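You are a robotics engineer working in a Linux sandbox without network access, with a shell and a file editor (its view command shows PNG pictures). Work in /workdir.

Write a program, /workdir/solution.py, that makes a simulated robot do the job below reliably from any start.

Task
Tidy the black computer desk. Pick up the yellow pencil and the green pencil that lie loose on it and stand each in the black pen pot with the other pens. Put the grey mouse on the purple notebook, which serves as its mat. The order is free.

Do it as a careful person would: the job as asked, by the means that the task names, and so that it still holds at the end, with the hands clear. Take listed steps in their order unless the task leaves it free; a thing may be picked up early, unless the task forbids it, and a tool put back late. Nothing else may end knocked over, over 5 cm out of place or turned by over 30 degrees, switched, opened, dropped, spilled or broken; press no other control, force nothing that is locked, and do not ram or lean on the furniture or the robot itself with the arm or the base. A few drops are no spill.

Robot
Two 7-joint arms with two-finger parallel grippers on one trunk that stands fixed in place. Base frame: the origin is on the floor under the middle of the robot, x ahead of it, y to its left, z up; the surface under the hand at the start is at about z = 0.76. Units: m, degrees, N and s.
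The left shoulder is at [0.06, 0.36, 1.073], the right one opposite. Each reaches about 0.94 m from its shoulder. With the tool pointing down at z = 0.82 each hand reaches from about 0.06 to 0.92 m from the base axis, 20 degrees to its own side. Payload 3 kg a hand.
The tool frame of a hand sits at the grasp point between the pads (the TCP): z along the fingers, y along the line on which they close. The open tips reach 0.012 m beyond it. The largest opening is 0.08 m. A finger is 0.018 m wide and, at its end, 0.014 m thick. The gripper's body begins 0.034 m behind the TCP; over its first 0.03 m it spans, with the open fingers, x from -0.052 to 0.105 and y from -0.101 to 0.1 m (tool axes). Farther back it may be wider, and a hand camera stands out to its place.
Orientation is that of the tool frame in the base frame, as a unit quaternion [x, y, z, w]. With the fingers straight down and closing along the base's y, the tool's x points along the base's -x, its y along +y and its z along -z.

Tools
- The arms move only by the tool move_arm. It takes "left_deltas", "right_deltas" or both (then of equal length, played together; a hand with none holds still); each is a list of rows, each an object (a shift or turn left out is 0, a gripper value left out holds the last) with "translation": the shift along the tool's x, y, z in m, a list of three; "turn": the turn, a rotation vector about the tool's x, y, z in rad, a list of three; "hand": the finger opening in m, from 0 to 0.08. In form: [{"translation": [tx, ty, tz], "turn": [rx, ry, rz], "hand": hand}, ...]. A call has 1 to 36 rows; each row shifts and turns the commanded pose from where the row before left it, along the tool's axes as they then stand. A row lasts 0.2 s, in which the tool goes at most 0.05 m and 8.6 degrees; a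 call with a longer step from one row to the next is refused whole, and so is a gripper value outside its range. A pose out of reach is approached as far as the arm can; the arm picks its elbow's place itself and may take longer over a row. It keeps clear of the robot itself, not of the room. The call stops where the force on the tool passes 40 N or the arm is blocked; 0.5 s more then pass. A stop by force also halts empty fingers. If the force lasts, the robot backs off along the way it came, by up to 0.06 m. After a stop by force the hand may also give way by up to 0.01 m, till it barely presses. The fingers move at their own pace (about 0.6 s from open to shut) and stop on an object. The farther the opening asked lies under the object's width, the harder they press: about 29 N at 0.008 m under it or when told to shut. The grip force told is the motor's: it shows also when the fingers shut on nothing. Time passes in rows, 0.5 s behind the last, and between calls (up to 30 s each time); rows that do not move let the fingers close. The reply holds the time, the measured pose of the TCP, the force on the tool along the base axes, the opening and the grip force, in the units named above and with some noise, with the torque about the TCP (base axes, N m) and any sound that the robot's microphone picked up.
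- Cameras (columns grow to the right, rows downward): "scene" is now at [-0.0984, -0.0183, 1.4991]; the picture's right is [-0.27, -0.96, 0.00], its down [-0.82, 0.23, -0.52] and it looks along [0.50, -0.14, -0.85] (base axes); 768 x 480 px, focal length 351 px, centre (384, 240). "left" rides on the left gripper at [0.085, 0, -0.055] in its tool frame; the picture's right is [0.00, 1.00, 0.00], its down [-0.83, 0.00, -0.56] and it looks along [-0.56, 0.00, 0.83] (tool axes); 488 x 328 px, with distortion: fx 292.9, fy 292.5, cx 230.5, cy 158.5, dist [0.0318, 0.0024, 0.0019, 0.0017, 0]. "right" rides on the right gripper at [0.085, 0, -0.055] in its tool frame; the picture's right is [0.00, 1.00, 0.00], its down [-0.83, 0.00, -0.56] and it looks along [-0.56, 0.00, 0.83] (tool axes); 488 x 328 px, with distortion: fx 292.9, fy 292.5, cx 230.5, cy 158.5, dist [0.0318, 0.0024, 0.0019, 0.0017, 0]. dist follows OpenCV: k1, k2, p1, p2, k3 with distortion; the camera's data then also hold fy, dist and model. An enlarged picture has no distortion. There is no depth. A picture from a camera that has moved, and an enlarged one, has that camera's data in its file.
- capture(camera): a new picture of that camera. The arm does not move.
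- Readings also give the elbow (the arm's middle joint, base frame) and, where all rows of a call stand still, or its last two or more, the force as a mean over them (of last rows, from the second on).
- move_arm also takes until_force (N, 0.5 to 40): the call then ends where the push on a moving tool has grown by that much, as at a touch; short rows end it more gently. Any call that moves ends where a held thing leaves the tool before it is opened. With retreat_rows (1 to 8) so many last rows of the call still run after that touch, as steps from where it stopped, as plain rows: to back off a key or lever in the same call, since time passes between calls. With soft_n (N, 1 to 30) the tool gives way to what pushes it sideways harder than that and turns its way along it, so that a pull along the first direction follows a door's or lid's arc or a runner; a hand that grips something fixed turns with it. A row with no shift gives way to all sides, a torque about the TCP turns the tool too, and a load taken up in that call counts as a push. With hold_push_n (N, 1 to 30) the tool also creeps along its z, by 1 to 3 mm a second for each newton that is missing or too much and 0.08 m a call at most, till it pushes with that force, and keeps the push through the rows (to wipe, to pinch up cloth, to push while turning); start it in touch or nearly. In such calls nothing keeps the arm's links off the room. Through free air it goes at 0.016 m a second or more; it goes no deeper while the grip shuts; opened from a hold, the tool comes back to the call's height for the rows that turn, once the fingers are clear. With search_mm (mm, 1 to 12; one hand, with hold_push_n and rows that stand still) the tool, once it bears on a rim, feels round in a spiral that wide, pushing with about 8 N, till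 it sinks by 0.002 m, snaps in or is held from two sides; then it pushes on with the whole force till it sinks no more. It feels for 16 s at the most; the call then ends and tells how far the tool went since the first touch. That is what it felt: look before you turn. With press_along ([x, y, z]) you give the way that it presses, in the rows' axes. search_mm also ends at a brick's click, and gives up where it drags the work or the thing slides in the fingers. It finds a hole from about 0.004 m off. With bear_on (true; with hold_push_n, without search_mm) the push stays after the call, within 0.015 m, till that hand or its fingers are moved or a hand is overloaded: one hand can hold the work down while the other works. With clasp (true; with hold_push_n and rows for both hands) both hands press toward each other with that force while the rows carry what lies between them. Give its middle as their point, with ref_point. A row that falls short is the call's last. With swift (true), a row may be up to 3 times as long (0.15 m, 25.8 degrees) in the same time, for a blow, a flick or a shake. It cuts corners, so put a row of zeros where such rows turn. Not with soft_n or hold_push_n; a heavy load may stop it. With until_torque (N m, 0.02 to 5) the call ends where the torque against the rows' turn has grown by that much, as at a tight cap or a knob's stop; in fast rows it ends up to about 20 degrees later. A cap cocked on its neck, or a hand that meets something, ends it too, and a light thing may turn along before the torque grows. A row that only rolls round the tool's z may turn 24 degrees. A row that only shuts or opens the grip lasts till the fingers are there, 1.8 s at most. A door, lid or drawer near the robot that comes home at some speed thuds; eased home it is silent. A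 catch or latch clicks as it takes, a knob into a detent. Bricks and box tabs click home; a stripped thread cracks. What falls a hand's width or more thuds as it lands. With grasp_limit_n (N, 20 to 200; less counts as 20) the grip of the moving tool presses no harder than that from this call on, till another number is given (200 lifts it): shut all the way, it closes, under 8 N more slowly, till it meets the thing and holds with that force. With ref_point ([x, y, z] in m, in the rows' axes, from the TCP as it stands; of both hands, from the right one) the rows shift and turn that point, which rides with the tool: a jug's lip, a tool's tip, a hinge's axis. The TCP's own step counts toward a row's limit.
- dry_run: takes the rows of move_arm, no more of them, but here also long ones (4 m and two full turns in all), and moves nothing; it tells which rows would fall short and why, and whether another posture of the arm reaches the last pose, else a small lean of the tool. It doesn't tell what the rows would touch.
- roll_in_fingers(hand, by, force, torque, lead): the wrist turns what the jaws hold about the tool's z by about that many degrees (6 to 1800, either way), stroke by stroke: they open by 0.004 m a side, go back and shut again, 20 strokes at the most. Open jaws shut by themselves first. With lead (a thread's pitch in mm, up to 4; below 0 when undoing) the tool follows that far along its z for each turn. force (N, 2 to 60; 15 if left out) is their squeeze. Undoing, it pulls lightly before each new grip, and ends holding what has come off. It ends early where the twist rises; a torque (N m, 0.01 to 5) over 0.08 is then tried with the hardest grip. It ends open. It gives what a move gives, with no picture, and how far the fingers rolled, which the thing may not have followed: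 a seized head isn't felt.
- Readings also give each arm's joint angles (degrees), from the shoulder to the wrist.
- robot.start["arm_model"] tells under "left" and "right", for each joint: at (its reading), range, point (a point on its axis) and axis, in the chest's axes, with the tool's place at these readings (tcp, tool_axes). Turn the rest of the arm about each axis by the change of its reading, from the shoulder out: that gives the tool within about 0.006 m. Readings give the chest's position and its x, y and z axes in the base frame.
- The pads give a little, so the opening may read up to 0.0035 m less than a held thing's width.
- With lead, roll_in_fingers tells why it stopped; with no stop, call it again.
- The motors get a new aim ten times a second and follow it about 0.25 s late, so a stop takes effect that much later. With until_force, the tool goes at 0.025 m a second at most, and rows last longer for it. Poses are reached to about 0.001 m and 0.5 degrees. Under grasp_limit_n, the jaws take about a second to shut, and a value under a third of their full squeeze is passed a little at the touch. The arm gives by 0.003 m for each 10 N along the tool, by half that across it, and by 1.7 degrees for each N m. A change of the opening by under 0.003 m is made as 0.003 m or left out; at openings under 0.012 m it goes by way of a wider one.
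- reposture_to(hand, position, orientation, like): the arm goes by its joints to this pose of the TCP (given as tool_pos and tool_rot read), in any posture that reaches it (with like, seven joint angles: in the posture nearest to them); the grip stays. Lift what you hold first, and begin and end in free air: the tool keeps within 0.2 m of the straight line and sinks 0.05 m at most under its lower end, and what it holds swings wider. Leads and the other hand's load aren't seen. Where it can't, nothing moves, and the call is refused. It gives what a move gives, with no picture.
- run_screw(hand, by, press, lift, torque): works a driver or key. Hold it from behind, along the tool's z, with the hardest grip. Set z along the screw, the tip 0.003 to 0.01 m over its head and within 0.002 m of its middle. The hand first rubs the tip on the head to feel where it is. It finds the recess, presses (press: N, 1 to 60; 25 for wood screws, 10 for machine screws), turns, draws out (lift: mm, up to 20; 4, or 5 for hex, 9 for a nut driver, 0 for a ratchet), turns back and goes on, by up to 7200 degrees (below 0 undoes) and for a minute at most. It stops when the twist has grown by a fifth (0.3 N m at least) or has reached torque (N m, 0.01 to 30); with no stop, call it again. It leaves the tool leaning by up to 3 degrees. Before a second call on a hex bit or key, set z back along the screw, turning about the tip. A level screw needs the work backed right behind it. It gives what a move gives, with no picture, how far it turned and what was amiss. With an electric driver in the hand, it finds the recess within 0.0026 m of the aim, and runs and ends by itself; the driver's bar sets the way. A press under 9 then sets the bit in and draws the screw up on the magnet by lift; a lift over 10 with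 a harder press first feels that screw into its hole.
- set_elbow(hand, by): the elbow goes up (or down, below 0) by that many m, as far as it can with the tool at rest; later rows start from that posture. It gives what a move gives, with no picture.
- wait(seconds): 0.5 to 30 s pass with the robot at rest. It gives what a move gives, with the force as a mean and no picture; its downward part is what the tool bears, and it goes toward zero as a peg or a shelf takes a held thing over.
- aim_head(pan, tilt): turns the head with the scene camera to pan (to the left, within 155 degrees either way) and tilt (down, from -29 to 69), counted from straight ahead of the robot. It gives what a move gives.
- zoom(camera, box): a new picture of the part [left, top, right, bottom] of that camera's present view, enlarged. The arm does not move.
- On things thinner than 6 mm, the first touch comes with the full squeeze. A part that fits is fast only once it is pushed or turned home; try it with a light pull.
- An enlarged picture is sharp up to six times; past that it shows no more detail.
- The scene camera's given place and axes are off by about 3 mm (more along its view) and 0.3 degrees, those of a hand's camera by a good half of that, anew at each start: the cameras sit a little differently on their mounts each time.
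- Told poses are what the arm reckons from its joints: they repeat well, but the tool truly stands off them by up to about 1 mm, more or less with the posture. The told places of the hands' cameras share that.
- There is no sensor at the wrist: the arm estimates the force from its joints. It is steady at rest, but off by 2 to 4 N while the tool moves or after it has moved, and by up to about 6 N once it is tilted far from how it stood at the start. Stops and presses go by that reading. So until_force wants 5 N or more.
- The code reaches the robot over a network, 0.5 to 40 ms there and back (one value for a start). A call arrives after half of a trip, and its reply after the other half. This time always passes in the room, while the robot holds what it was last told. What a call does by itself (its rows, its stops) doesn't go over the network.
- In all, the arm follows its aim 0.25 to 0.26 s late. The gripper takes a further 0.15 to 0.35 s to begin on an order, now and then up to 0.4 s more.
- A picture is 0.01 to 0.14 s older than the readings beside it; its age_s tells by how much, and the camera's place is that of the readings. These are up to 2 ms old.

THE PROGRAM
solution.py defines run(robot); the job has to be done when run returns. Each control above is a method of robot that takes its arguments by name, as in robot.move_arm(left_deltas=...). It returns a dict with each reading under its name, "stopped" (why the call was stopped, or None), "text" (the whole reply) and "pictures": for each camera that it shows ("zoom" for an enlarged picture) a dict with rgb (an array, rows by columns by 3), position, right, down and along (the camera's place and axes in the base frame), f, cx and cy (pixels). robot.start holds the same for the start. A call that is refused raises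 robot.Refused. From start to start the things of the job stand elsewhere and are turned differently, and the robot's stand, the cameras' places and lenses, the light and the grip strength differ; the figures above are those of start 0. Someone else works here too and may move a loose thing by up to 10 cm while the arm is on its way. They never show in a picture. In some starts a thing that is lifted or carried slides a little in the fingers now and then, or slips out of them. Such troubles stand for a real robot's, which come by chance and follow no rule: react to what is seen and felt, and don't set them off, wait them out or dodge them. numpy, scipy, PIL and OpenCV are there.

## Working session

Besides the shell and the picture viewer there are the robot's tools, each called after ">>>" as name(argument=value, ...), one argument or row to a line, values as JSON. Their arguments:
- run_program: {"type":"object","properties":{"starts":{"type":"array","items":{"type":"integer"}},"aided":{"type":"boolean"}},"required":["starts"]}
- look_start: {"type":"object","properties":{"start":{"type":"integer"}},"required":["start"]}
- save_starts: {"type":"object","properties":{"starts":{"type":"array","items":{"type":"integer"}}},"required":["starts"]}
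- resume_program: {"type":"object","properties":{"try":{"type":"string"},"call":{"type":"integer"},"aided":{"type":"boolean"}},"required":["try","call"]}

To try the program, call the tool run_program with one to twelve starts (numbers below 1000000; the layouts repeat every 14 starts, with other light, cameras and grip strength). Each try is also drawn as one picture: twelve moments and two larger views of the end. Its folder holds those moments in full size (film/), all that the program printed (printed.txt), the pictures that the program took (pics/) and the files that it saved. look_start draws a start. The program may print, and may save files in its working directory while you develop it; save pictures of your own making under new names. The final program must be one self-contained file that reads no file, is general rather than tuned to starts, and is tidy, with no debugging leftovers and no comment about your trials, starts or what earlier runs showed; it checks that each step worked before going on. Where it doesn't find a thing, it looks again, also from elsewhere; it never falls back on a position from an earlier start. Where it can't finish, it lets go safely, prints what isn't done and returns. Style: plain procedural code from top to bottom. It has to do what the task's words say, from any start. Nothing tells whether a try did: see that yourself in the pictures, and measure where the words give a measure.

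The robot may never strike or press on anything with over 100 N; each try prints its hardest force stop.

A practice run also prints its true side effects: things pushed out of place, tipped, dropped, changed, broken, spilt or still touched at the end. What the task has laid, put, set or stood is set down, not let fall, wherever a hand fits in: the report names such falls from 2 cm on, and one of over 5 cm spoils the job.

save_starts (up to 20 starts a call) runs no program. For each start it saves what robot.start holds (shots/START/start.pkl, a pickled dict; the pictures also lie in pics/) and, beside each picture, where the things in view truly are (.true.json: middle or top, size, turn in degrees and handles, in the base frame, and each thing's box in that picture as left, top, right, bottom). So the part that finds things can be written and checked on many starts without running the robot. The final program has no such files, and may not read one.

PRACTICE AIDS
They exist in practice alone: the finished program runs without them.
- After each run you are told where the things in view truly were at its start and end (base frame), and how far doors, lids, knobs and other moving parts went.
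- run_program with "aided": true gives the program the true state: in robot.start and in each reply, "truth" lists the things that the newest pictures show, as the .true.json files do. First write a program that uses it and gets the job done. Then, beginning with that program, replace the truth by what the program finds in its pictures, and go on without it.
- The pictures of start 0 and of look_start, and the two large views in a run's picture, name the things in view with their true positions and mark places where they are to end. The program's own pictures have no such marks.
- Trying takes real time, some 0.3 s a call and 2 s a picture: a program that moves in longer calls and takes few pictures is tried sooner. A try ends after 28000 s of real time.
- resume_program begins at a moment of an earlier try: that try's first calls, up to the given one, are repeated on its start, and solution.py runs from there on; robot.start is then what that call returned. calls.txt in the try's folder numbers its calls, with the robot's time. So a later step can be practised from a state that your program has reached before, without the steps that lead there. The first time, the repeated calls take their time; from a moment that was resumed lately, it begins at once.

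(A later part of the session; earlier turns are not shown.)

```bash
cd /workdir/dev; cat p0_head.py p1_kin.py
```

```text
"""Tidy the desk: stand two pencils in the pen pot and put the mouse on the notebook."""
import cv2
import numpy as np
from scipy import ndimage, optimize
from scipy.spatial.transform import Rotation

SIDES = ("left", "right")
UP = np.array([0.0, 0.0, 1.0])

# Sizes of the furniture and of the things (m).
DESK_Z = 0.76
DESK_SIZE = np.array([0.56, 0.84])
SCREEN_ON_DESK = np.array([0.083, -0.12])     # from the desk's middle: to its back, to its left
SCREEN_WIDTH, SCREEN_BOTTOM, SCREEN_TOP = 0.442, DESK_Z + 0.065, DESK_Z + 0.344
SIZE = {"keyboard": np.array([0.135, 0.44, 0.026]),
        "notebook": np.array([0.21, 0.155, 0.013]),
        "mouse": np.array([0.112, 0.063, 0.038])}
# The mouse as a stack of rings: share of its length, share of its width, shift to its front, height, fall to its front.
MOUSE_RINGS = ((0.95, 0.75, 0.0, 0.002, 0.03), (1.02, 1.0, 0.0, 0.0155, 0.06),
               (0.82, 0.86, 0.001, 0.028, 0.07), (0.45, 0.4, -0.01, 0.036, 0.05))
MOUSE_TILTS = np.radians([0, -10, 10, -20, 20, -30, 30, 45])
PENCILS = ("yellow pencil", "green pencil")
PENCIL_LENGTH, PENCIL_RADIUS, PENCIL_TOP = 0.175, 0.004, 0.0065
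PAINT = np.array([0.024, 0.160])              # where a pencil's paint begins and ends, from the eraser
POT_RADIUS, POT_BORE, POT_FLOOR, POT_RIM = 0.04, 0.036, DESK_Z + 0.004, DESK_Z + 0.098
# What may stand in the pot, by colour: length, radius, the share of the length where the colour begins, the top's colour.
STICKS = {"white": (0.135, 0.01, 0.35, "red"), "blue": (0.141, 0.0055, 0.25, "silver"),
          "red": (0.141, 0.0055, 0.25, "silver"), "black": (0.141, 0.0055, 0.25, "silver"),
          **{name: (PENCIL_LENGTH, PENCIL_RADIUS, 0.2, None) for name in PENCILS}}

ELBOW_FOLD = 168                              # degrees; folded farther, the arm comes too near itself

# The hand, in tool axes.
CAMERA_AT = np.array([0.085, 0.0, -0.055])
CAMERA_AXES = np.array([[0.0, 1.0, 0.0], [-0.827, 0.0, -0.563], [-0.563, 0.0, 0.827]])
FINGERTIP, FINGER_HALF_WIDTH = 0.012, 0.009
WIDE_OPEN, PENCIL_OPENING = 0.08, 0.018
HAND_BOXES = np.array([[[-0.021, -0.101, -0.065], [0.021, 0.101, -0.034]],
                       [[-0.031, -0.103, -0.100], [0.031, 0.103, -0.065]],
                       [[-0.055, -0.018, -0.085], [-0.031, 0.018, -0.044]],
                       [[0.074, -0.016, -0.086], [0.108, 0.016, -0.053]],
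                       [[0.031, -0.008, -0.108], [0.074, 0.008, -0.074]]])
WRIST_BALLS = np.array([[0, 0, -0.245, 0.055], [0, 0, -0.19, 0.06], [0, 0, -0.135, 0.05],
                        [0, 0.055, -0.125, 0.035], [0, -0.055, -0.125, 0.035]])
HAND_BALLS = np.array([[0, 0.06, -0.06, 0.05], [0, -0.06, -0.06, 0.05], [0, 0, -0.02, 0.05], [0.08, 0, -0.07, 0.035]])

rng = np.random.default_rng(0)
arms = {}       # each arm's joint model
now = {}        # the robot's latest readings
mounts = {}     # how far each hand's camera sits from its told place, in its own axes
world = {}      # what has been seen, by name


# ---------------------------------------------------------------- geometry

def norm(v):
    return np.linalg.norm(v, axis=-1)


def unit(v):
    v = np.asarray(v, float)
    return v / np.maximum(norm(v), 1e-9)[..., None]


def heading(yaw):
    """Level unit vectors at these angles (rad)."""
    yaw = np.asarray(yaw, float)
    return np.stack([np.cos(yaw), np.sin(yaw), np.zeros_like(yaw)], -1)


def yaw_of(v):
    return np.arctan2(v[..., 1], v[..., 0])


def turn(axis, angle):
    """Rotation matrices about these axes by these angles (rad)."""
    vectors = unit(axis) * np.asarray(angle, float)[..., None]
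    return Rotation.from_rotvec(vectors.reshape(-1, 3)).as_matrix().reshape(vectors.shape + (3,))


def swing(a, b):
    """The shortest rotations that take the unit vectors a to b."""
    axis = np.cross(a, b)
    return turn(axis, np.arctan2(norm(axis), np.sum(a * b, -1)))


def apply(rotation, v):
    return (rotation @ np.asarray(v, float)[..., None])[..., 0]


def grid(*values):
    """Every combination of these values, one to a row."""
    return np.stack(np.meshgrid(*values, indexing="ij"), -1).reshape(-1, len(values))


def into(frame, points):
    """Base-frame points in the axes of a thing that has a place and a yaw."""
    return (points - frame["at"]) @ turn(UP, frame["yaw"])


def out_of(frame, points):
    return frame["at"] + points @ turn(UP, frame["yaw"]).T


def box_distance(points, half):
    """Signed distance of points from a box that is centred on their origin."""
    over = np.abs(points) - half
    outside = np.maximum(over, 0)
    return np.sqrt(np.einsum("...i,...i", outside, outside)) + np.minimum(over.max(-1), 0)


def segment_distance(points, a, b):
    along = np.clip(np.sum((points - a) * (b - a), -1) / np.sum((b - a) ** 2, -1), 0, 1)
    return norm(points - a - along[..., None] * (b - a))


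def box_points(low, high, spacing):
    """Points on the faces of a box."""
    points = grid(*[np.linspace(a, b, int(np.ceil((b - a) / spacing)) + 1) for a, b in zip(low, high)])
    return points[np.any(np.isclose(points, low) | np.isclose(points, high), 1)]


def ramp(value, low, high):
    return np.clip((value - low) / (high - low), 0, 1)


def shortfall(value, wanted):
    """0 where the value is as large as wanted, growing to 1 where it is nil."""
    return np.maximum(1 - value / wanted, 0) ** 2


# ---------------------------------------------------------------- the arms' kinematics

def learn_arms(start):
    chest = np.array(start["chest position"], float)
    axes = np.array(start["chest axes"], float)
    for side in SIDES:
        model = start["arm_model"][side]
        joint_axes = unit(np.array(model["axis"]) @ axes)
        limits = np.array(model["range"], float).T
        limits[1, 3] = min(limits[1, 3], ELBOW_FOLD)
        arms[side] = {"at": np.array(model["at"]), "range": limits,
                      "point": chest + np.array(model["point"]) @ axes, "axis": joint_axes,
                      "cross": np.cross(np.eye(3), joint_axes[:, None]),
                      "tcp": chest + np.array(model["tcp"]) @ axes,
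                      "tool": Rotation.from_matrix((np.array(model["tool_axes"]) @ axes).T).as_matrix()}
        arms[side]["home"] = yaw_of(np.array(start[side + "_tool_pos"]) - shoulder(side))


def shoulder(side):
    return arms[side]["point"][0]


def joints(side):
    return np.array(now[side + "_joint angles"], float)


def tool(side):
    return np.array(now[side + "_tool_pos"], float), Rotation.from_quat(now[side + "_tool_rot"]).as_matrix()


def forward(side, q):
    """Tool place, tool axes, joint points and joint axes for rows of joint angles."""
    arm = arms[side]
    angles = np.radians(q - arm["at"])
    rotation = np.tile(np.eye(3), (len(q), 1, 1))
    place = np.tile(arm["point"][0], (len(q), 1))
    links = np.diff(np.vstack([arm["point"], arm["tcp"]]), axis=0)
    points, axes = [], []
    for j, cross in enumerate(arm["cross"]):
        points.append(place)
        axes.append(rotation @ arm["axis"][j])
        angle = angles[:, j, None, None]
        rotation = rotation @ (np.eye(3) + np.sin(angle) * cross + (1 - np.cos(angle)) * (cross @ cross))
        place = place + rotation @ links[j]
    return place, rotation @ arm["tool"], np.stack(points, 1), np.stack(axes, 1)


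def inverse(side, places, rotations, q, rounds=12, relax=0.0):
    """Joint angles near q for these tool poses, whether they get there, and how freely the tool moves there.

    With relax, the spare joint motion is spent on getting away from the joints' limits.
    """
    low, high = arms[side]["range"]
    for step in range(rounds + 1):
        place, rotation, points, axes = forward(side, q)
        twist = 0.5 * np.cross(rotation, rotations, axis=1).sum(2)
        error = np.hstack([places - place, 0.3 * twist])
        jacobian = np.concatenate([np.cross(axes, place[:, None] - points), 0.3 * axes], 2)
        square = jacobian.transpose(0, 2, 1) @ jacobian
        if step == rounds:
            break
        ease = -relax * (step < rounds - 6) * ((2 * q - low - high) / (high - low)) ** 3
        wanted = error - apply(jacobian.transpose(0, 2, 1), ease)
        change = ease + (jacobian @ np.linalg.solve(square + 3e-4 * np.eye(6), wanted[..., None]))[..., 0]
        change /= np.maximum(np.abs(change).max(1, keepdims=True) / 0.4, 1)
        q = np.clip(q + np.degrees(change), low + 4, high - 4)
    reached = (norm(error) < 0.002) & (np.sum(rotation * rotations, (1, 2)) > 2.9)
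    return q, reached, np.sqrt(np.maximum(np.linalg.eigvalsh(square)[:, 0], 0))


def seed_postures(side, places):
    """Random elbow-up postures that point roughly at these places."""
    arm = arms[side]
    q = rng.uniform([-40, -40, -50, 60, -140, 20, -190], [40, 50, 50, 140, 140, 130, 100], (len(places), 7))
    ahead = np.c_[q[:, :1] * 0, q[:, 1:]]
    wrist = forward(side, ahead)[2][:, 4] - shoulder(side)
    bearing = np.angle(np.exp(1j * (yaw_of(places - shoulder(side)) - yaw_of(wrist))))
    q[:, 0] = np.degrees(bearing) * arm["axis"][0][2]
    return q


# ---------------------------------------------------------------- what the arms may hit

def hand_boxes(opening):
    """The hand with its fingers, as boxes in tool axes."""
    inner = opening / 2
    finger = np.array([[[-0.009, inner, -0.008], [0.009, inner + 0.014, FINGERTIP]],
                       [[-0.010, inner, -0.020], [0.010, inner + 0.020, -0.008]],
                       [[-0.011, inner, -0.034], [0.011, inner + 0.026, -0.020]]])
    return np.concatenate([HAND_BOXES, finger, np.sort(finger * [1, -1, 1], axis=1)])


def hand_points(opening, load=None):
    """Points on the hand and on what it holds."""
    return np.vstack([box_points(low, high, 0.036) for low, high in hand_boxes(opening)] + ([load["points"]] if load else []))


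def finger_points(opening):
    return np.vstack([box_points(low, high, 0.009) for low, high in hand_boxes(opening)[len(HAND_BOXES):]])


def names(load):
    return (load["name"],) if load else ()


def arm_balls(side, q):
    """Balls that cover the arm from the upper arm to the flange, then coarse ones for the hand."""
    place, rotation, points, axes = forward(side, q)
    top, elbow, wrist = points[:, 2], points[:, 3], points[:, 4]
    forearm = unit(axes[:, 4] * np.sum(axes[:, 4] * (wrist - elbow), 1, keepdims=True))
    balls = [(top + t * (shoulder(side) - top), 0.07) for t in (0.55, 0.25)]
    balls += [(elbow + s * axes[:, 3], 0.07) for s in (-0.05, 0.05)]
    balls += [(wrist - t * forearm, 0.07) for t in (0.31, 0.23)]
    balls += [(wrist - t * forearm + s * axes[:, 5], r)
              for t, s, r in ((0.15, 0.03, 0.06), (0.15, -0.03, 0.06), (0.08, 0.06, 0.05), (0.08, -0.06, 0.05),
                              (0, 0.075, 0.055), (0, -0.075, 0.055), (0, 0, 0.06))]
    balls += [(place + rotation @ ball[:3], ball[3]) for ball in np.vstack([WRIST_BALLS, HAND_BALLS])]
    return np.stack([centre for centre, _ in balls], 1), np.array([radius for _, radius in balls])


def solids(skip=()):
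    """The things seen so far, as upright boxes: their frame and their half sizes."""
    boxes = []
    if "desk" in world:
        desk = world["desk"]
        for at, half in (([0.016, 0, 0.205], [0.022, 0.236, 0.155]), ([0.07, 0, 0.15], [0.04, 0.05, 0.15]),
                         ([0.045, 0, 0], [0.111, 0.112, 0.012])):
            boxes.append(({"at": out_of(desk, np.r_[SCREEN_ON_DESK, 0] + at), "yaw": desk["yaw"]}, np.array(half)))
    for name, size in SIZE.items():
        if name in world and name not in skip:
            boxes.append((world[name], size * [0.5, 0.5, 1]))
    return boxes


def thing_gap(points, skip=()):
    """Distance of points from the things on the desk."""
    gap = np.ones(points.shape[:-1])
    for frame, half in solids(skip):
        gap = np.minimum(gap, box_distance(into(frame, points), half))
    if "pot" in world and "pot" not in skip:
        offset = points - world["pot"]["at"]
        beside, above = norm(offset[..., :2]), offset[..., 2]
        flare = POT_RADIUS + np.clip(above - 0.07, 0, 0.03)
        gap = np.minimum(gap, box_distance(np.stack([beside, above], -1), np.stack([flare, flare * 0 + 0.18], -1)))
    for name in PENCILS:
        if name in world and name not in skip:
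            gap = np.minimum(gap, segment_distance(points, *world[name]["ends"]) - PENCIL_RADIUS)
    return gap


def room_gap(side, points):
    """How far points lie inside the space taken as free: where the arm began, round the desk, and on the way to it."""
    flat, foot = points * [1, 1, 0], shoulder(side) * [1, 1, 0]
    home = np.minimum(0.24 - segment_distance(flat, foot, foot + 0.3 * heading(arms[side]["home"])), points[..., 2] - DESK_Z - 0.15)
    between = 0.3 - segment_distance(flat, foot, world.get("desk", world["gaze"])["at"] * [1, 1, 0])
    if "desk" not in world:
        return np.maximum(home, np.minimum(between + 0.05, points[..., 2] - SCREEN_TOP - 0.04))
    around = -box_distance(into(world["desk"], points)[..., :2] + [0.15, 0], DESK_SIZE / 2 + [0.2, 0.28])
    return np.minimum(np.max([home, around, between], 0), points[..., 2] - DESK_Z)


def arm_gap(side, q, skip=()):
    """The arm's clearance from the room, the things on the desk, and the rest of the robot."""
    centres, radii = arm_balls(side, q)
    links, sizes = centres[:, :-4], radii[:-4]
    gap = np.minimum(np.min(thing_gap(links, skip) - sizes, 1), np.min(room_gap(side, links) - sizes, 1) + 0.015)
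    other = SIDES[side == "left"]
    if "other arm" not in skip:
        others = arm_balls(other, joints(other)[None])[0][0]
        squares = norm(centres)[..., None] ** 2 + norm(others) ** 2 - 2 * centres @ others.T
        gap = np.minimum(gap, np.min(np.sqrt(np.abs(squares)) - radii[:, None] - radii, (1, 2)) - 0.03)
    posts = [(shoulder(other), 0.13, 0), (np.array([-0.1, 0, 1.55]), 0.09, 0), (shoulder(side), 0.115, 8)]
    for top, radius, first in posts:
        to_post = segment_distance(centres[:, first:], top, top * [1, 1, 0]) - radii[first:] - radius
        gap = np.minimum(gap, to_post.min(1))
    to_upper_arm = norm(centres[:, -7:, None] - centres[:, None, :2]) - radii[-7:, None] - radii[:2]
    return np.minimum(gap, to_upper_arm.min((1, 2)))


def placed(places, rotations, points):
    """Points given in tool axes, in the base frame for each tool pose."""
    return places[..., None, :] + points @ np.swapaxes(rotations, -1, -2)


def hand_gap(places, rotations, points, skip=()):
    return thing_gap(placed(places, rotations, points), skip).min(-1)


# ---------------------------------------------------------------- planning

def postures_for(side, chains, skip=(), limit=60, seeds=14):
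    """Ways for one arm to run through chains of tool poses, the best first.

    chains holds the places and the rotations (chain, pose, ...) and a cost for each chain.
    A way is (cost, chain, posture at the chain's first pose).
    """
    places, rotations, costs = chains
    stretch = norm(places - 0.207 * rotations[..., 2] - shoulder(side)).max(1)
    room = np.min(thing_gap(placed(places, rotations, WRIST_BALLS[:, :3]), skip) - WRIST_BALLS[:, 3], (1, 2))
    promise = np.where((stretch < 0.8) & (room > 0.008), costs + 3 * shortfall(room, 0.05) + 2 * ramp(stretch, 0.7, 0.8), np.inf)
    order = np.argsort(promise)[:np.isfinite(promise).sum()]
    low, high = arms[side]["range"]
    for first in range(0, min(len(order), 4 * limit), limit):
        chain = np.repeat(order[first:first + limit], seeds)
        q = seed_postures(side, places[chain, -1])
        q[::seeds] = joints(side)
        q, good, _ = inverse(side, places[chain, -1], rotations[chain, -1], q, 36, 0.15)
        cost = np.zeros(len(q))
        for k in reversed(range(places.shape[1])):
            q, chain, cost = q[good], chain[good], cost[good]
            if not len(q):
                break
            q, good, freedom = inverse(side, places[chain, k], rotations[chain, k], q, 6)
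            gap, play = arm_gap(side, q, skip), np.minimum(q - low, high - q).min(1)
            good &= (gap > 0.008) & (play > 7) & (freedom > 0.02)
            cost = np.maximum(cost, 3 * shortfall(gap, 0.05) + 2 * shortfall(play, 30) + 2 * shortfall(freedom, 0.07))
        else:
            if good.any():
                q, chain, cost = q[good], chain[good], cost[good]
                cost += costs[chain] + np.abs(q - joints(side)).max(1) / 300
                cost += np.sum((q[:, [1, 2, 4]] / [120, 120, 200]) ** 2, 1)
                return [(cost[i], chain[i], q[i]) for i in np.argsort(cost)]
    return []


def least_cost(side, chains, skip):
    return min([way[0] for way in postures_for(side, chains, skip)], default=100)


def strain(side, q, load):
    """For rows of postures: the tool's place, the least clearance, and the cost of a metre's way.

    A load is best kept low and well inside the desk's edges, where it comes to no harm if it slips.
    """
    skip = names(load)
    place, rotation = forward(side, q)[:2]
    points = placed(place, rotation, hand_points(now[side + "_width"]))
    gap = np.min([arm_gap(side, q, skip), thing_gap(points, skip).min(1), room_gap(side, points[:, ::3]).min(1)], 0)
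    rate = 1 + 12 * shortfall(gap, 0.03 if load else 0.05)
    if load:
        points = placed(place, rotation, load["points"])
        heights = points[..., 2] - DESK_Z
        gap = np.minimum(gap, np.minimum(thing_gap(points, skip), heights).min(1) + 0.004)
        off_desk = box_distance(into(world["desk"], points.mean(1))[:, :2], DESK_SIZE / 2 - 0.11)
        rate += 40 * heights.mean(1) + 60 * np.maximum(off_desk, 0)
        if "up" in load:
            rate += 300 * np.maximum(heights.min(1) - 0.05, 0)
            gap = np.minimum(gap, 0.1 - heights.min(1))
    return place, gap, rate


def skimming(places, rotations, load):
    """These tool places, at the height that has the load just clear of the desk or of the low things near it."""
    points = placed(places, rotations, load["points"])
    drop = points[..., 2].min(-1, keepdims=True) - DESK_Z - 0.018
    near = thing_gap(points - drop[..., None] * UP, names(load)).min(-1, keepdims=True) < 0.055
    return places - (drop - SIZE["keyboard"][2] * near) * UP


def cheapest_way(legs):
    """The cost of the best way through layers of nodes, given each leg's cost (layer, to, from), and its nodes."""
    total, before = np.zeros(legs.shape[2]), []
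    for leg in legs:
        before.append(np.argmin(leg + total, 1))
        total = np.min(leg + total, 1)
    nodes = [np.argmin(total)]
    for choice in before[::-1]:
        nodes.append(choice[nodes[-1]])
    return total.min(), np.array(nodes[::-1])


def plan_path(side, goal, load=None):
    """The cost of a way clear of everything to a goal posture, and its postures, or None. A load goes in short steps."""
    start = joints(side)
    ends, end_gaps, _ = strain(side, np.array([start, goal]), load)
    sweep, way = np.abs(goal - start).max(), norm(ends[1] - ends[0])
    count = int(np.clip(max(sweep / 12, way / 0.025) + 2, 2, 20) if load else np.clip(max(sweep / 22, way / 0.1) + 2, 4, 10))
    line, centres = np.linspace(start, goal, count + 1), np.linspace(*ends, count + 1)
    along = np.linspace(0, 1, 4 * count + 1)
    needed = np.minimum(0.014, np.minimum(end_gaps[0] + 0.1 * along, end_gaps[1] + 0.1 * (1 - along)) - 0.004)

    def clearance(path):
        return strain(side, np.vstack([np.linspace(path[:-1], path[1:], 4, False, axis=1).reshape(-1, 7), goal]), load)[1]

    if not load and np.all(clearance(line) > np.maximum(needed, min(0.04, end_gaps.min() - 0.003))):
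        return 0, np.linspace(start, goal, int(sweep / 60) + 2)[1:]
    rotations = forward(side, line)[1][:, None]
    if load and "up" in load:
        rotations = swing(rotations @ load["up"], UP) @ rotations
    best, reach = None, min(0.06 + 0.3 * way + sweep / 1200, 0.3)
    for scale, size in ((1, 150), (0.5, 70), (0.2, 50), (0.08, 30)):
        places = centres[:, None] + reach * scale * rng.uniform(-1, 1, (count + 1, size, 3))
        places[:, 0] = centres
        if load:
            places[:, 1::2] = skimming(places[:, 1::2], rotations, load)
        q = inverse(side, places.reshape(-1, 3), np.repeat(rotations[:, 0], size, 0), np.repeat(line, size, 0), 7)[0]
        q[:size], q[-size:] = start, goal
        q, places, gaps, rates = (part.reshape(count + 1, size, -1) for part in (q, *strain(side, q, load)))
        turns = np.abs(q[1:, :, None] - q[:-1, None]).max(-1)
        steps = norm(places[1:, :, None] - places[:-1, None]) + turns / 400
        lack = np.maximum(needed[::4, None, None] - gaps, 0)
        legs = steps * (rates[1:] + rates[:-1].swapaxes(1, 2)) / 2 + 20 * steps ** 2 + (lack[1:] > 0) * (20 + 1000 * lack[1:])
        legs += 100 * (turns > 50) + 100 * np.maximum(steps - (0.09 if load else 0.25), 0)
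        middles = (places[1:, :, None] + places[:-1, None]) / 2
        for _ in range(12):
            cost, nodes = cheapest_way(legs)
            path = q[np.arange(count + 1), nodes]
            faults = np.flatnonzero(np.any((clearance(path) < needed)[1:].reshape(count, 4), 1))
            if not len(faults):
                if np.abs(np.diff(path, axis=0)).max() < 50 and (not best or cost < best[0]):
                    best = cost, path[1:]
                break
            for k in faults:
                legs[k] += 3 * (norm(middles[k] - middles[k, nodes[k + 1], nodes[k]]) < 0.2 * reach * scale)
        centres = places[np.arange(count + 1), nodes]
        if best and not load and scale < 1:
            break
    return best
```

```bash
cd /workdir/dev; cat p2_move.py p5_look.py p6_survey.py
```

```text
# ---------------------------------------------------------------- moving

def call(action, **arguments):
    """Run one of the robot's controls and note its readings."""
    reply = action(**arguments)
    now.update({key: value for key, value in reply.items() if key != "pictures"})
    if reply.get("stopped") and ("until_force" not in arguments or "40" in reply["stopped"]): log("STOP", action.__name__, reply["stopped"][:150], [tool(s)[0].round(3) for s in SIDES])  #DBG
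    return reply


def glide(robot, side, poses, step=0.02, **options):
    """Move the tool in straight lines through these poses. Returns why it stopped early, or None."""
    place, rotation = tool(side)
    rows = []
    for next_place, next_rotation in poses:
        twist = Rotation.from_matrix(rotation.T @ next_rotation).as_rotvec()
        count = int(np.ceil(max(norm(next_place - place) / step, norm(twist) / min(6 * step, 0.13), 1e-6)))
        for i in range(count):
            axes = rotation @ Rotation.from_rotvec(twist * i / count).as_matrix()
            rows.append({"translation": ((next_place - place) @ axes / count).tolist(),
                         "turn": (twist / count).tolist()})
        place, rotation = next_place, next_rotation
    for first in range(0, len(rows), 36):
        stopped = call(robot.move_arm, **{side + "_deltas": rows[first:first + 36]}, **options)["stopped"]
        if stopped:
            return stopped
    return None


def shift(robot, side, offset, step=0.02, **options):
    place, rotation = tool(side)
    return glide(robot, side, [(place + offset, rotation)], step, **options)


def set_fingers(robot, side, opening, **options):
    call(robot.move_arm, **{side + "_deltas": [{"hand": float(opening)}, {}, {}]}, **options)
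    return now[side + "_width"]


def follow(robot, side, path, load=None):
    """Go through these postures. False where the arm refuses, is stopped, loses its load or ends up otherwise."""
    for q in path:
        place, rotation = forward(side, q[None])[:2]
        try:
            reply = call(robot.reposture_to, hand=side, position=place[0].tolist(), like=q.tolist(),
                         orientation=Rotation.from_matrix(rotation[0]).as_quat().tolist())
        except robot.Refused as refusal:
            log("refused", q.round(), refusal)  #DBG
            return False
        if reply["stopped"]:
            call(robot.wait, seconds=1.5)
        elbows = forward(side, np.array([q, joints(side)]))[2][:, 3]
        if reply["stopped"] or norm(elbows[0] - elbows[1]) > 0.06 or np.abs(joints(side) - q)[3:].max() > 25:
            log("follow off", q.round(), joints(side), reply["stopped"])  #DBG
            return False
        if load and not holds(side, load):
            log("lost", load["name"], tool(side)[0].round(3))  #DBG
            return False
    return True


def holds(side, load):
    return now[side + "_width"] > 0.4 * load["width"]


def go_to(robot, side, chains, load=None, skip=()):
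    """Bring the tool to the first pose of the best chain that can be run. Returns that chain's number, or None."""
    goals = []
    for way in postures_for(side, chains, skip):
        if len(goals) < 6 and all(np.abs(way[2] - other[2]).max() > 25 for other in goals):
            goals.append(way)
    while goals and (not load or holds(side, load)):
        plans = []
        for number, (cost, _, goal) in enumerate(goals):
            plan = None if plans and (not load or cost + 1 > min(plans)[0]) else plan_path(side, goal, load)
            if plan:
                plans.append((cost + plan[0], number, plan[1]))
        log("path", side, [(round(p[0], 1), p[1], len(p[2])) for p in plans])  #DBG
        if not plans:
            break
        _, number, path = min(plans)
        chain = goals.pop(number)[1]
        if follow(robot, side, path, load):
            return chain
    return None


def rest_pose(side, bearing):
    place = shoulder(side) + 0.33 * heading(bearing) + [0, 0, 0.19]
    return place, turn(UP, bearing) @ np.diag([-1.0, 1.0, -1.0])


def draw_back(robot, side):
    """Before anything is known of the room: draw the hand up and back along its own arm."""
    glide(robot, side, [(rest_pose(side, arms[side]["home"])[0], tool(side)[1])], 0.04)


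def rest(robot, side):
    """Fold the arm up by its own shoulder, out of the head camera's view and the other arm's way."""
    bearings = np.r_[np.sign(shoulder(side)[1]) * np.array([0.15, -0.2, 0.6]), arms[side]["home"]]
    places, rotations = (np.array(part) for part in zip(*[rest_pose(side, bearing) for bearing in bearings]))
    place, rotation = tool(side)
    if np.any((norm(places - place) < 0.02) & (np.abs(rotations - rotation).max((1, 2)) < 0.1)):
        return True
    return go_to(robot, side, (places[:, None], rotations[:, None], np.arange(4.0))) is not None


def rest_both(robot):
    for side in SIDES:
        rest(robot, side)


def make_room(robot, side):
    return rest(robot, SIDES[side == "left"])


def touch_down(robot, side, place, rotation):
    """Go slowly to a pose, ending at a light touch. Returns by how much the tool fell short."""
    for force in (6, 9):
        stopped = glide(robot, side, [(place, rotation)], 0.001, until_force=force)
        log("touch", force, stopped and stopped[:130], (1000 * (tool(side)[0] - place)).round(1), now[side + "_force"])  #DBG
        if not stopped or norm(tool(side)[0] - place) < 0.006:
            break
    return norm(tool(side)[0] - place)


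def stack(places, rotations, costs, offsets):
    """Chains that come to each pose by way of these offsets from it."""
    places = np.stack([places + offset for offset in offsets] + [places], 1)
    return places, np.repeat(rotations[:, None], places.shape[1], 1), costs


# ---------------------------------------------------------------- looking

def camera_now(robot, camera):
    """A camera's data as it stands, without taking a picture."""
    data = dict(robot.start["pictures"][camera])
    if camera == "scene":
        return now.get("scene", data)
    place, rotation = tool(camera)
    data["position"] = place + rotation @ CAMERA_AT
    data["right"], data["down"], data["along"] = CAMERA_AXES @ rotation.T
    return data


def corrected(picture, camera, load):
    """The picture, prepared, with its camera where it has been found to sit."""
    keep(camera, picture)  #DBG
    picture = dict(picture, position=picture["position"] + mounts.get(camera, np.zeros(3)) @ camera_axes(picture))
    return prepare(picture, load)


def capture(robot, camera, load=None):
    picture = call(robot.capture, camera=camera)["pictures"][camera]
    if camera == "scene":
        now["scene"] = picture
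    return corrected(picture, camera, load)


def enlarge(robot, camera, points, load=None):
    """An enlarged picture of the part of a camera's view that holds these points."""
    data = camera_now(robot, camera)
    full = np.array(data["rgb"].shape[1::-1])
    pixels = np.clip(project(data, points), 0, full)
    size = full * np.clip(np.max(np.ptp(pixels, axis=0) / full), 1 / 6, 0.98)
    corner = np.clip((pixels.min(0) + pixels.max(0) - size) / 2, 0, full - size)
    box = np.r_[corner, corner + size].astype(int).tolist()
    return corrected(call(robot.zoom, camera=camera, box=box)["pictures"]["zoom"], camera, load)


def surroundings(place, reach, height=0.0):
    """Points round a place on the desk, from the desk's top up to a height."""
    ring = place * [1, 1, 0] + reach * heading(np.arange(8) * np.pi / 4)
    return np.vstack([ring + DESK_Z * UP, ring + (DESK_Z + height) * UP])


def hidden(eyes, target):
    """Whether the monitor stands between these eyes and the target."""
    if "desk" not in world:
        return np.zeros(eyes.shape[:-1], bool)
    frame, half = solids()[0]
    sight = target + np.linspace(0.05, 1, 40)[:, None] * (eyes[..., None, :] - target)
    return box_distance(into(frame, sight), half).min(-1) < 0.012


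def view_poses(target, eyes, costs, load):
    """One-pose chains that put a hand's camera at one of these places, looking at the target."""
    costs = np.where(hidden(eyes, target), np.inf, costs)
    rolls = np.arange(12) * np.pi / 6
    along = np.repeat(unit(target - eyes), len(rolls), 0)
    right = apply(swing(-UP, along), heading(np.tile(rolls, len(eyes))))
    rotations = np.stack([right, np.cross(along, right), along], -1) @ CAMERA_AXES
    places = np.repeat(eyes, len(rolls), 0) - rotations @ CAMERA_AT
    gap = hand_gap(places, rotations, hand_points(WIDE_OPEN, load), names(load))
    costs = np.repeat(costs, len(rolls)) + 3 * shortfall(gap, 0.06) + 0.6 * (1 + rotations[:, 2, 2])
    return places[:, None], rotations[:, None], np.where(gap > 0.02, costs, np.inf)


def eyes_around(target, distances, leans, bearings):
    """Places above a target, and each one's distance, lean from upright and bearing."""
    choice = grid(distances, leans, bearings)
    lean = choice[:, 1:2]
    return target + choice[:, :1] * (np.sin(lean) * heading(choice[:, 2]) + np.cos(lean) * UP), choice


def look_down(robot, side, target, distance, load=None):
    """Bring a hand's camera above the target. False where it cannot get there."""
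    eyes, choice = eyes_around(target, distance * np.array([1, 1.25, 1.6]), [0.05, 0.3, 0.55, 0.8], np.arange(8) * np.pi / 4)
    costs = 2.5 * choice[:, 1] + choice[:, 0] / distance
    return go_to(robot, side, view_poses(target, eyes, costs, load), load) is not None


def look_aslant(robot, side, target, distance, lean, before, load=None):
    """Bring a hand's camera to a view of the target at about that lean, unlike the views from the places before."""
    eyes, choice = eyes_around(target, distance * np.array([1, 1.2]), lean * np.array([0.7, 1, 1.3]), np.arange(18) * np.pi / 9)
    apart = np.min([norm(unit(eyes - target) - unit(eye - target)) for eye in before], 0)
    costs = 3 * np.abs(choice[:, 1] - lean) + choice[:, 0] / distance + 10 * shortfall(apart, 0.7)
    return go_to(robot, side, view_poses(target, eyes, np.where(apart > 0.25, costs, np.inf), load), load) is not None


def face(robot, target):
    """Turn the head to a place."""
    sight = target - camera_now(robot, "scene")["position"]
    tilt = np.degrees(np.arctan2(-sight[2], norm(sight[:2])))
    call(robot.aim_head, pan=float(np.clip(np.degrees(yaw_of(sight)), -150, 150)), tilt=float(np.clip(tilt, 0, 68)))
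    return capture(robot, "scene")


def nearest_side(place):
    return sorted(SIDES, key=lambda side: norm(shoulder(side) - place))


# ---------------------------------------------------------------- the survey

def middle_of(name):
    return world[name]["ends"].mean(0) if name in PENCILS else world[name]["at"]


def notice(picture, name):
    """Look for a thing in a picture and note where it is. Returns whether it was seen."""
    if name in PENCILS:
        paint = find_paint(picture, name)
        found = None if paint is None else as_pencil(paint)
    elif name == "pot":
        rough = spot_pot(picture)
        centre = None if rough is None else find_pot(picture, rough, 0.08)
        found = None if centre is None else {"at": centre}
    else:
        found = {"mouse": find_mouse, "notebook": find_notebook, "keyboard": find_keyboard}[name](picture)
    if found:
        world[name] = found
    seen(name, found)  #DBG
    return bool(found)


def search(robot, name, load=None):
    """Look all over the desk for a thing, from above with the hands."""
    last = middle_of(name) if name in world else world["desk"]["at"]
    spots = out_of(world["desk"], grid([-0.1], [-0.28, 0, 0.28], [0]))
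    for spot in spots[np.argsort(norm(spots - last))]:
        for side in [load["side"]] if load else nearest_side(spot):
            if make_room(robot, side) and look_down(robot, side, spot, 0.42, load):
                if notice(capture(robot, side, load), name):
                    return True
                break
    return False


def desk_views(robot):
    """Pictures that may show the screen: by the head as it stands and turned about, then by a hand from high up."""
    picture = capture(robot, "scene")
    yield picture
    for turned in (0.6, -0.6, 1.2, -1.2):
        yield face(robot, 0.7 * heading(yaw_of(picture["along"]) + turned) + 0.9 * UP)
    spot = world["gaze"]["at"]
    side = nearest_side(spot)[0]
    for turned in (-1, 1, -2, 2, 0):
        outward = heading(yaw_of(spot - shoulder(side)) + turned)
        eyes = spot + np.outer([0.24, 0.18, 0.12], outward) + 0.68 * UP
        if go_to(robot, side, view_poses(spot - 0.1 * outward + 0.1 * UP, eyes, np.arange(3.0), None)) is not None:
            yield capture(robot, side)


def find_the_desk(robot):
    view = robot.start["pictures"]["scene"]
    world["gaze"] = {"at": at_height(view, np.add(view["position"], view["along"]), DESK_Z)}
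    for side in SIDES:
        draw_back(robot, side)
    for picture in desk_views(robot):
        desk = find_desk(picture)
        if desk:
            world["desk"] = desk
            return True
    return False


def survey(robot):
    """Find the desk and the things on it."""
    if not find_the_desk(robot):
        return False
    rest_both(robot)
    picture = face(robot, world["desk"]["at"])
    world["desk"] = find_desk(picture) or world["desk"]
    picture = prepare(picture)
    for name in SIZE:
        notice(picture, name)
    for y in (-0.2, 0.2):
        half = enlarge(robot, "scene", out_of(world["desk"], grid([-0.3, 0.3], [y - 0.25, y + 0.25], [0])))
        for name in ("pot", "mouse") + PENCILS:
            if name not in world:
                notice(half, name)
    for name in ("pot", "keyboard", "notebook", "mouse") + PENCILS:
        if name not in world:
            search(robot, name)
    return True


def locate(robot, side, name, load=None):
    """Look closely at a thing where it was last seen, then from elsewhere and farther round. Returns the picture, or None."""
    blind = []
    for distance in (0.28, 0.42, 0.28, 0.28, None, 0.28, 0.28):
        before = middle_of(name)
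        if distance is None:
            if not search(robot, name, load) or not make_room(robot, side):
                break
            continue
        aslant = distance < 0.3 and blind and look_aslant(robot, side, before, distance, 0.4, blind, load)
        if aslant or look_down(robot, side, before, distance, load):
            picture = capture(robot, side, load)
            if not notice(picture, name):
                blind.append(picture["position"])
            elif distance < 0.3 and norm(middle_of(name) - before) < 0.08:
                return picture
    return None


def study_pot(robot, side, load=None):
    """Look at the pot from several sides, and note where it is and how everything stands in it."""
    pictures, centres = [], []
    for _ in range(6):
        target = world["pot"]["at"] + 0.11 * UP
        if pictures:
            there = look_aslant(robot, side, target, 0.27, 0.55, [picture["position"] for picture in pictures], load)
        else:
            there = look_down(robot, side, target, 0.27, load)
        if not there:
            break
        picture = enlarge(robot, side, surroundings(world["pot"]["at"], 0.06, 0.19), load)
        centre = find_pot(picture, world["pot"]["at"], 0.03)
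        if centre is None or pictures and norm(centre - centres[0]) > 0.012:
            pictures, centres = [], []
            if not notice(capture(robot, side, load), "pot") and not search(robot, "pot", load):
                break
            continue
        world["pot"]["at"] = centre
        pictures.append(picture)
        centres.append(centre)
        if len(pictures) == 4:
            break
    if len(pictures) < 2:
        return False
    centre, error = reconcile(pictures, centres)
    if side not in mounts:
        mounts[side] = error
    world["pot"] = {"at": centre, "sticks": {}, "side": side}
    pictures = [dict(picture, position=picture["position"] + centre - own) for picture, own in zip(pictures, centres)]
    for colour in STICKS:
        if colour not in names(load):
            ends, score = fit_stick(pictures, colour, {} if colour in PENCILS else world["pot"]["sticks"])
            seen(colour, {"ends": ends, "score": score})  #DBG
            if score > 0.1:
                world["pot"]["sticks"][colour] = ends
                world.pop(colour, None)
    seen("pot", world["pot"]); log("mount", side, (error * 1000).round(1))  #DBG
    return True


def pot_has_moved(robot, load):
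    """Whether the head's camera shows the pot somewhere else than where it was studied."""
    centre = world["pot"]["at"]
    picture = enlarge(robot, "scene", surroundings(centre, 0.12, 0.1), load)
    centres = centre + disc(0.11, 0.003)
    scores = ring_score(picture, centres)
    there = scores[norm(centres - centre) < 0.015].max()
    showing = sample(picture, picture["clear"], surroundings(centre, POT_RADIUS, POT_RIM - DESK_Z)[8:]).mean()
    log("pot check", round(there, 2), round(scores.max(), 2), (1000 * (centres[scores.argmax()] - centre)).round(), "clear", showing)  #DBG
    return there < 0.5 * showing and scores.max() > there + 0.15
```

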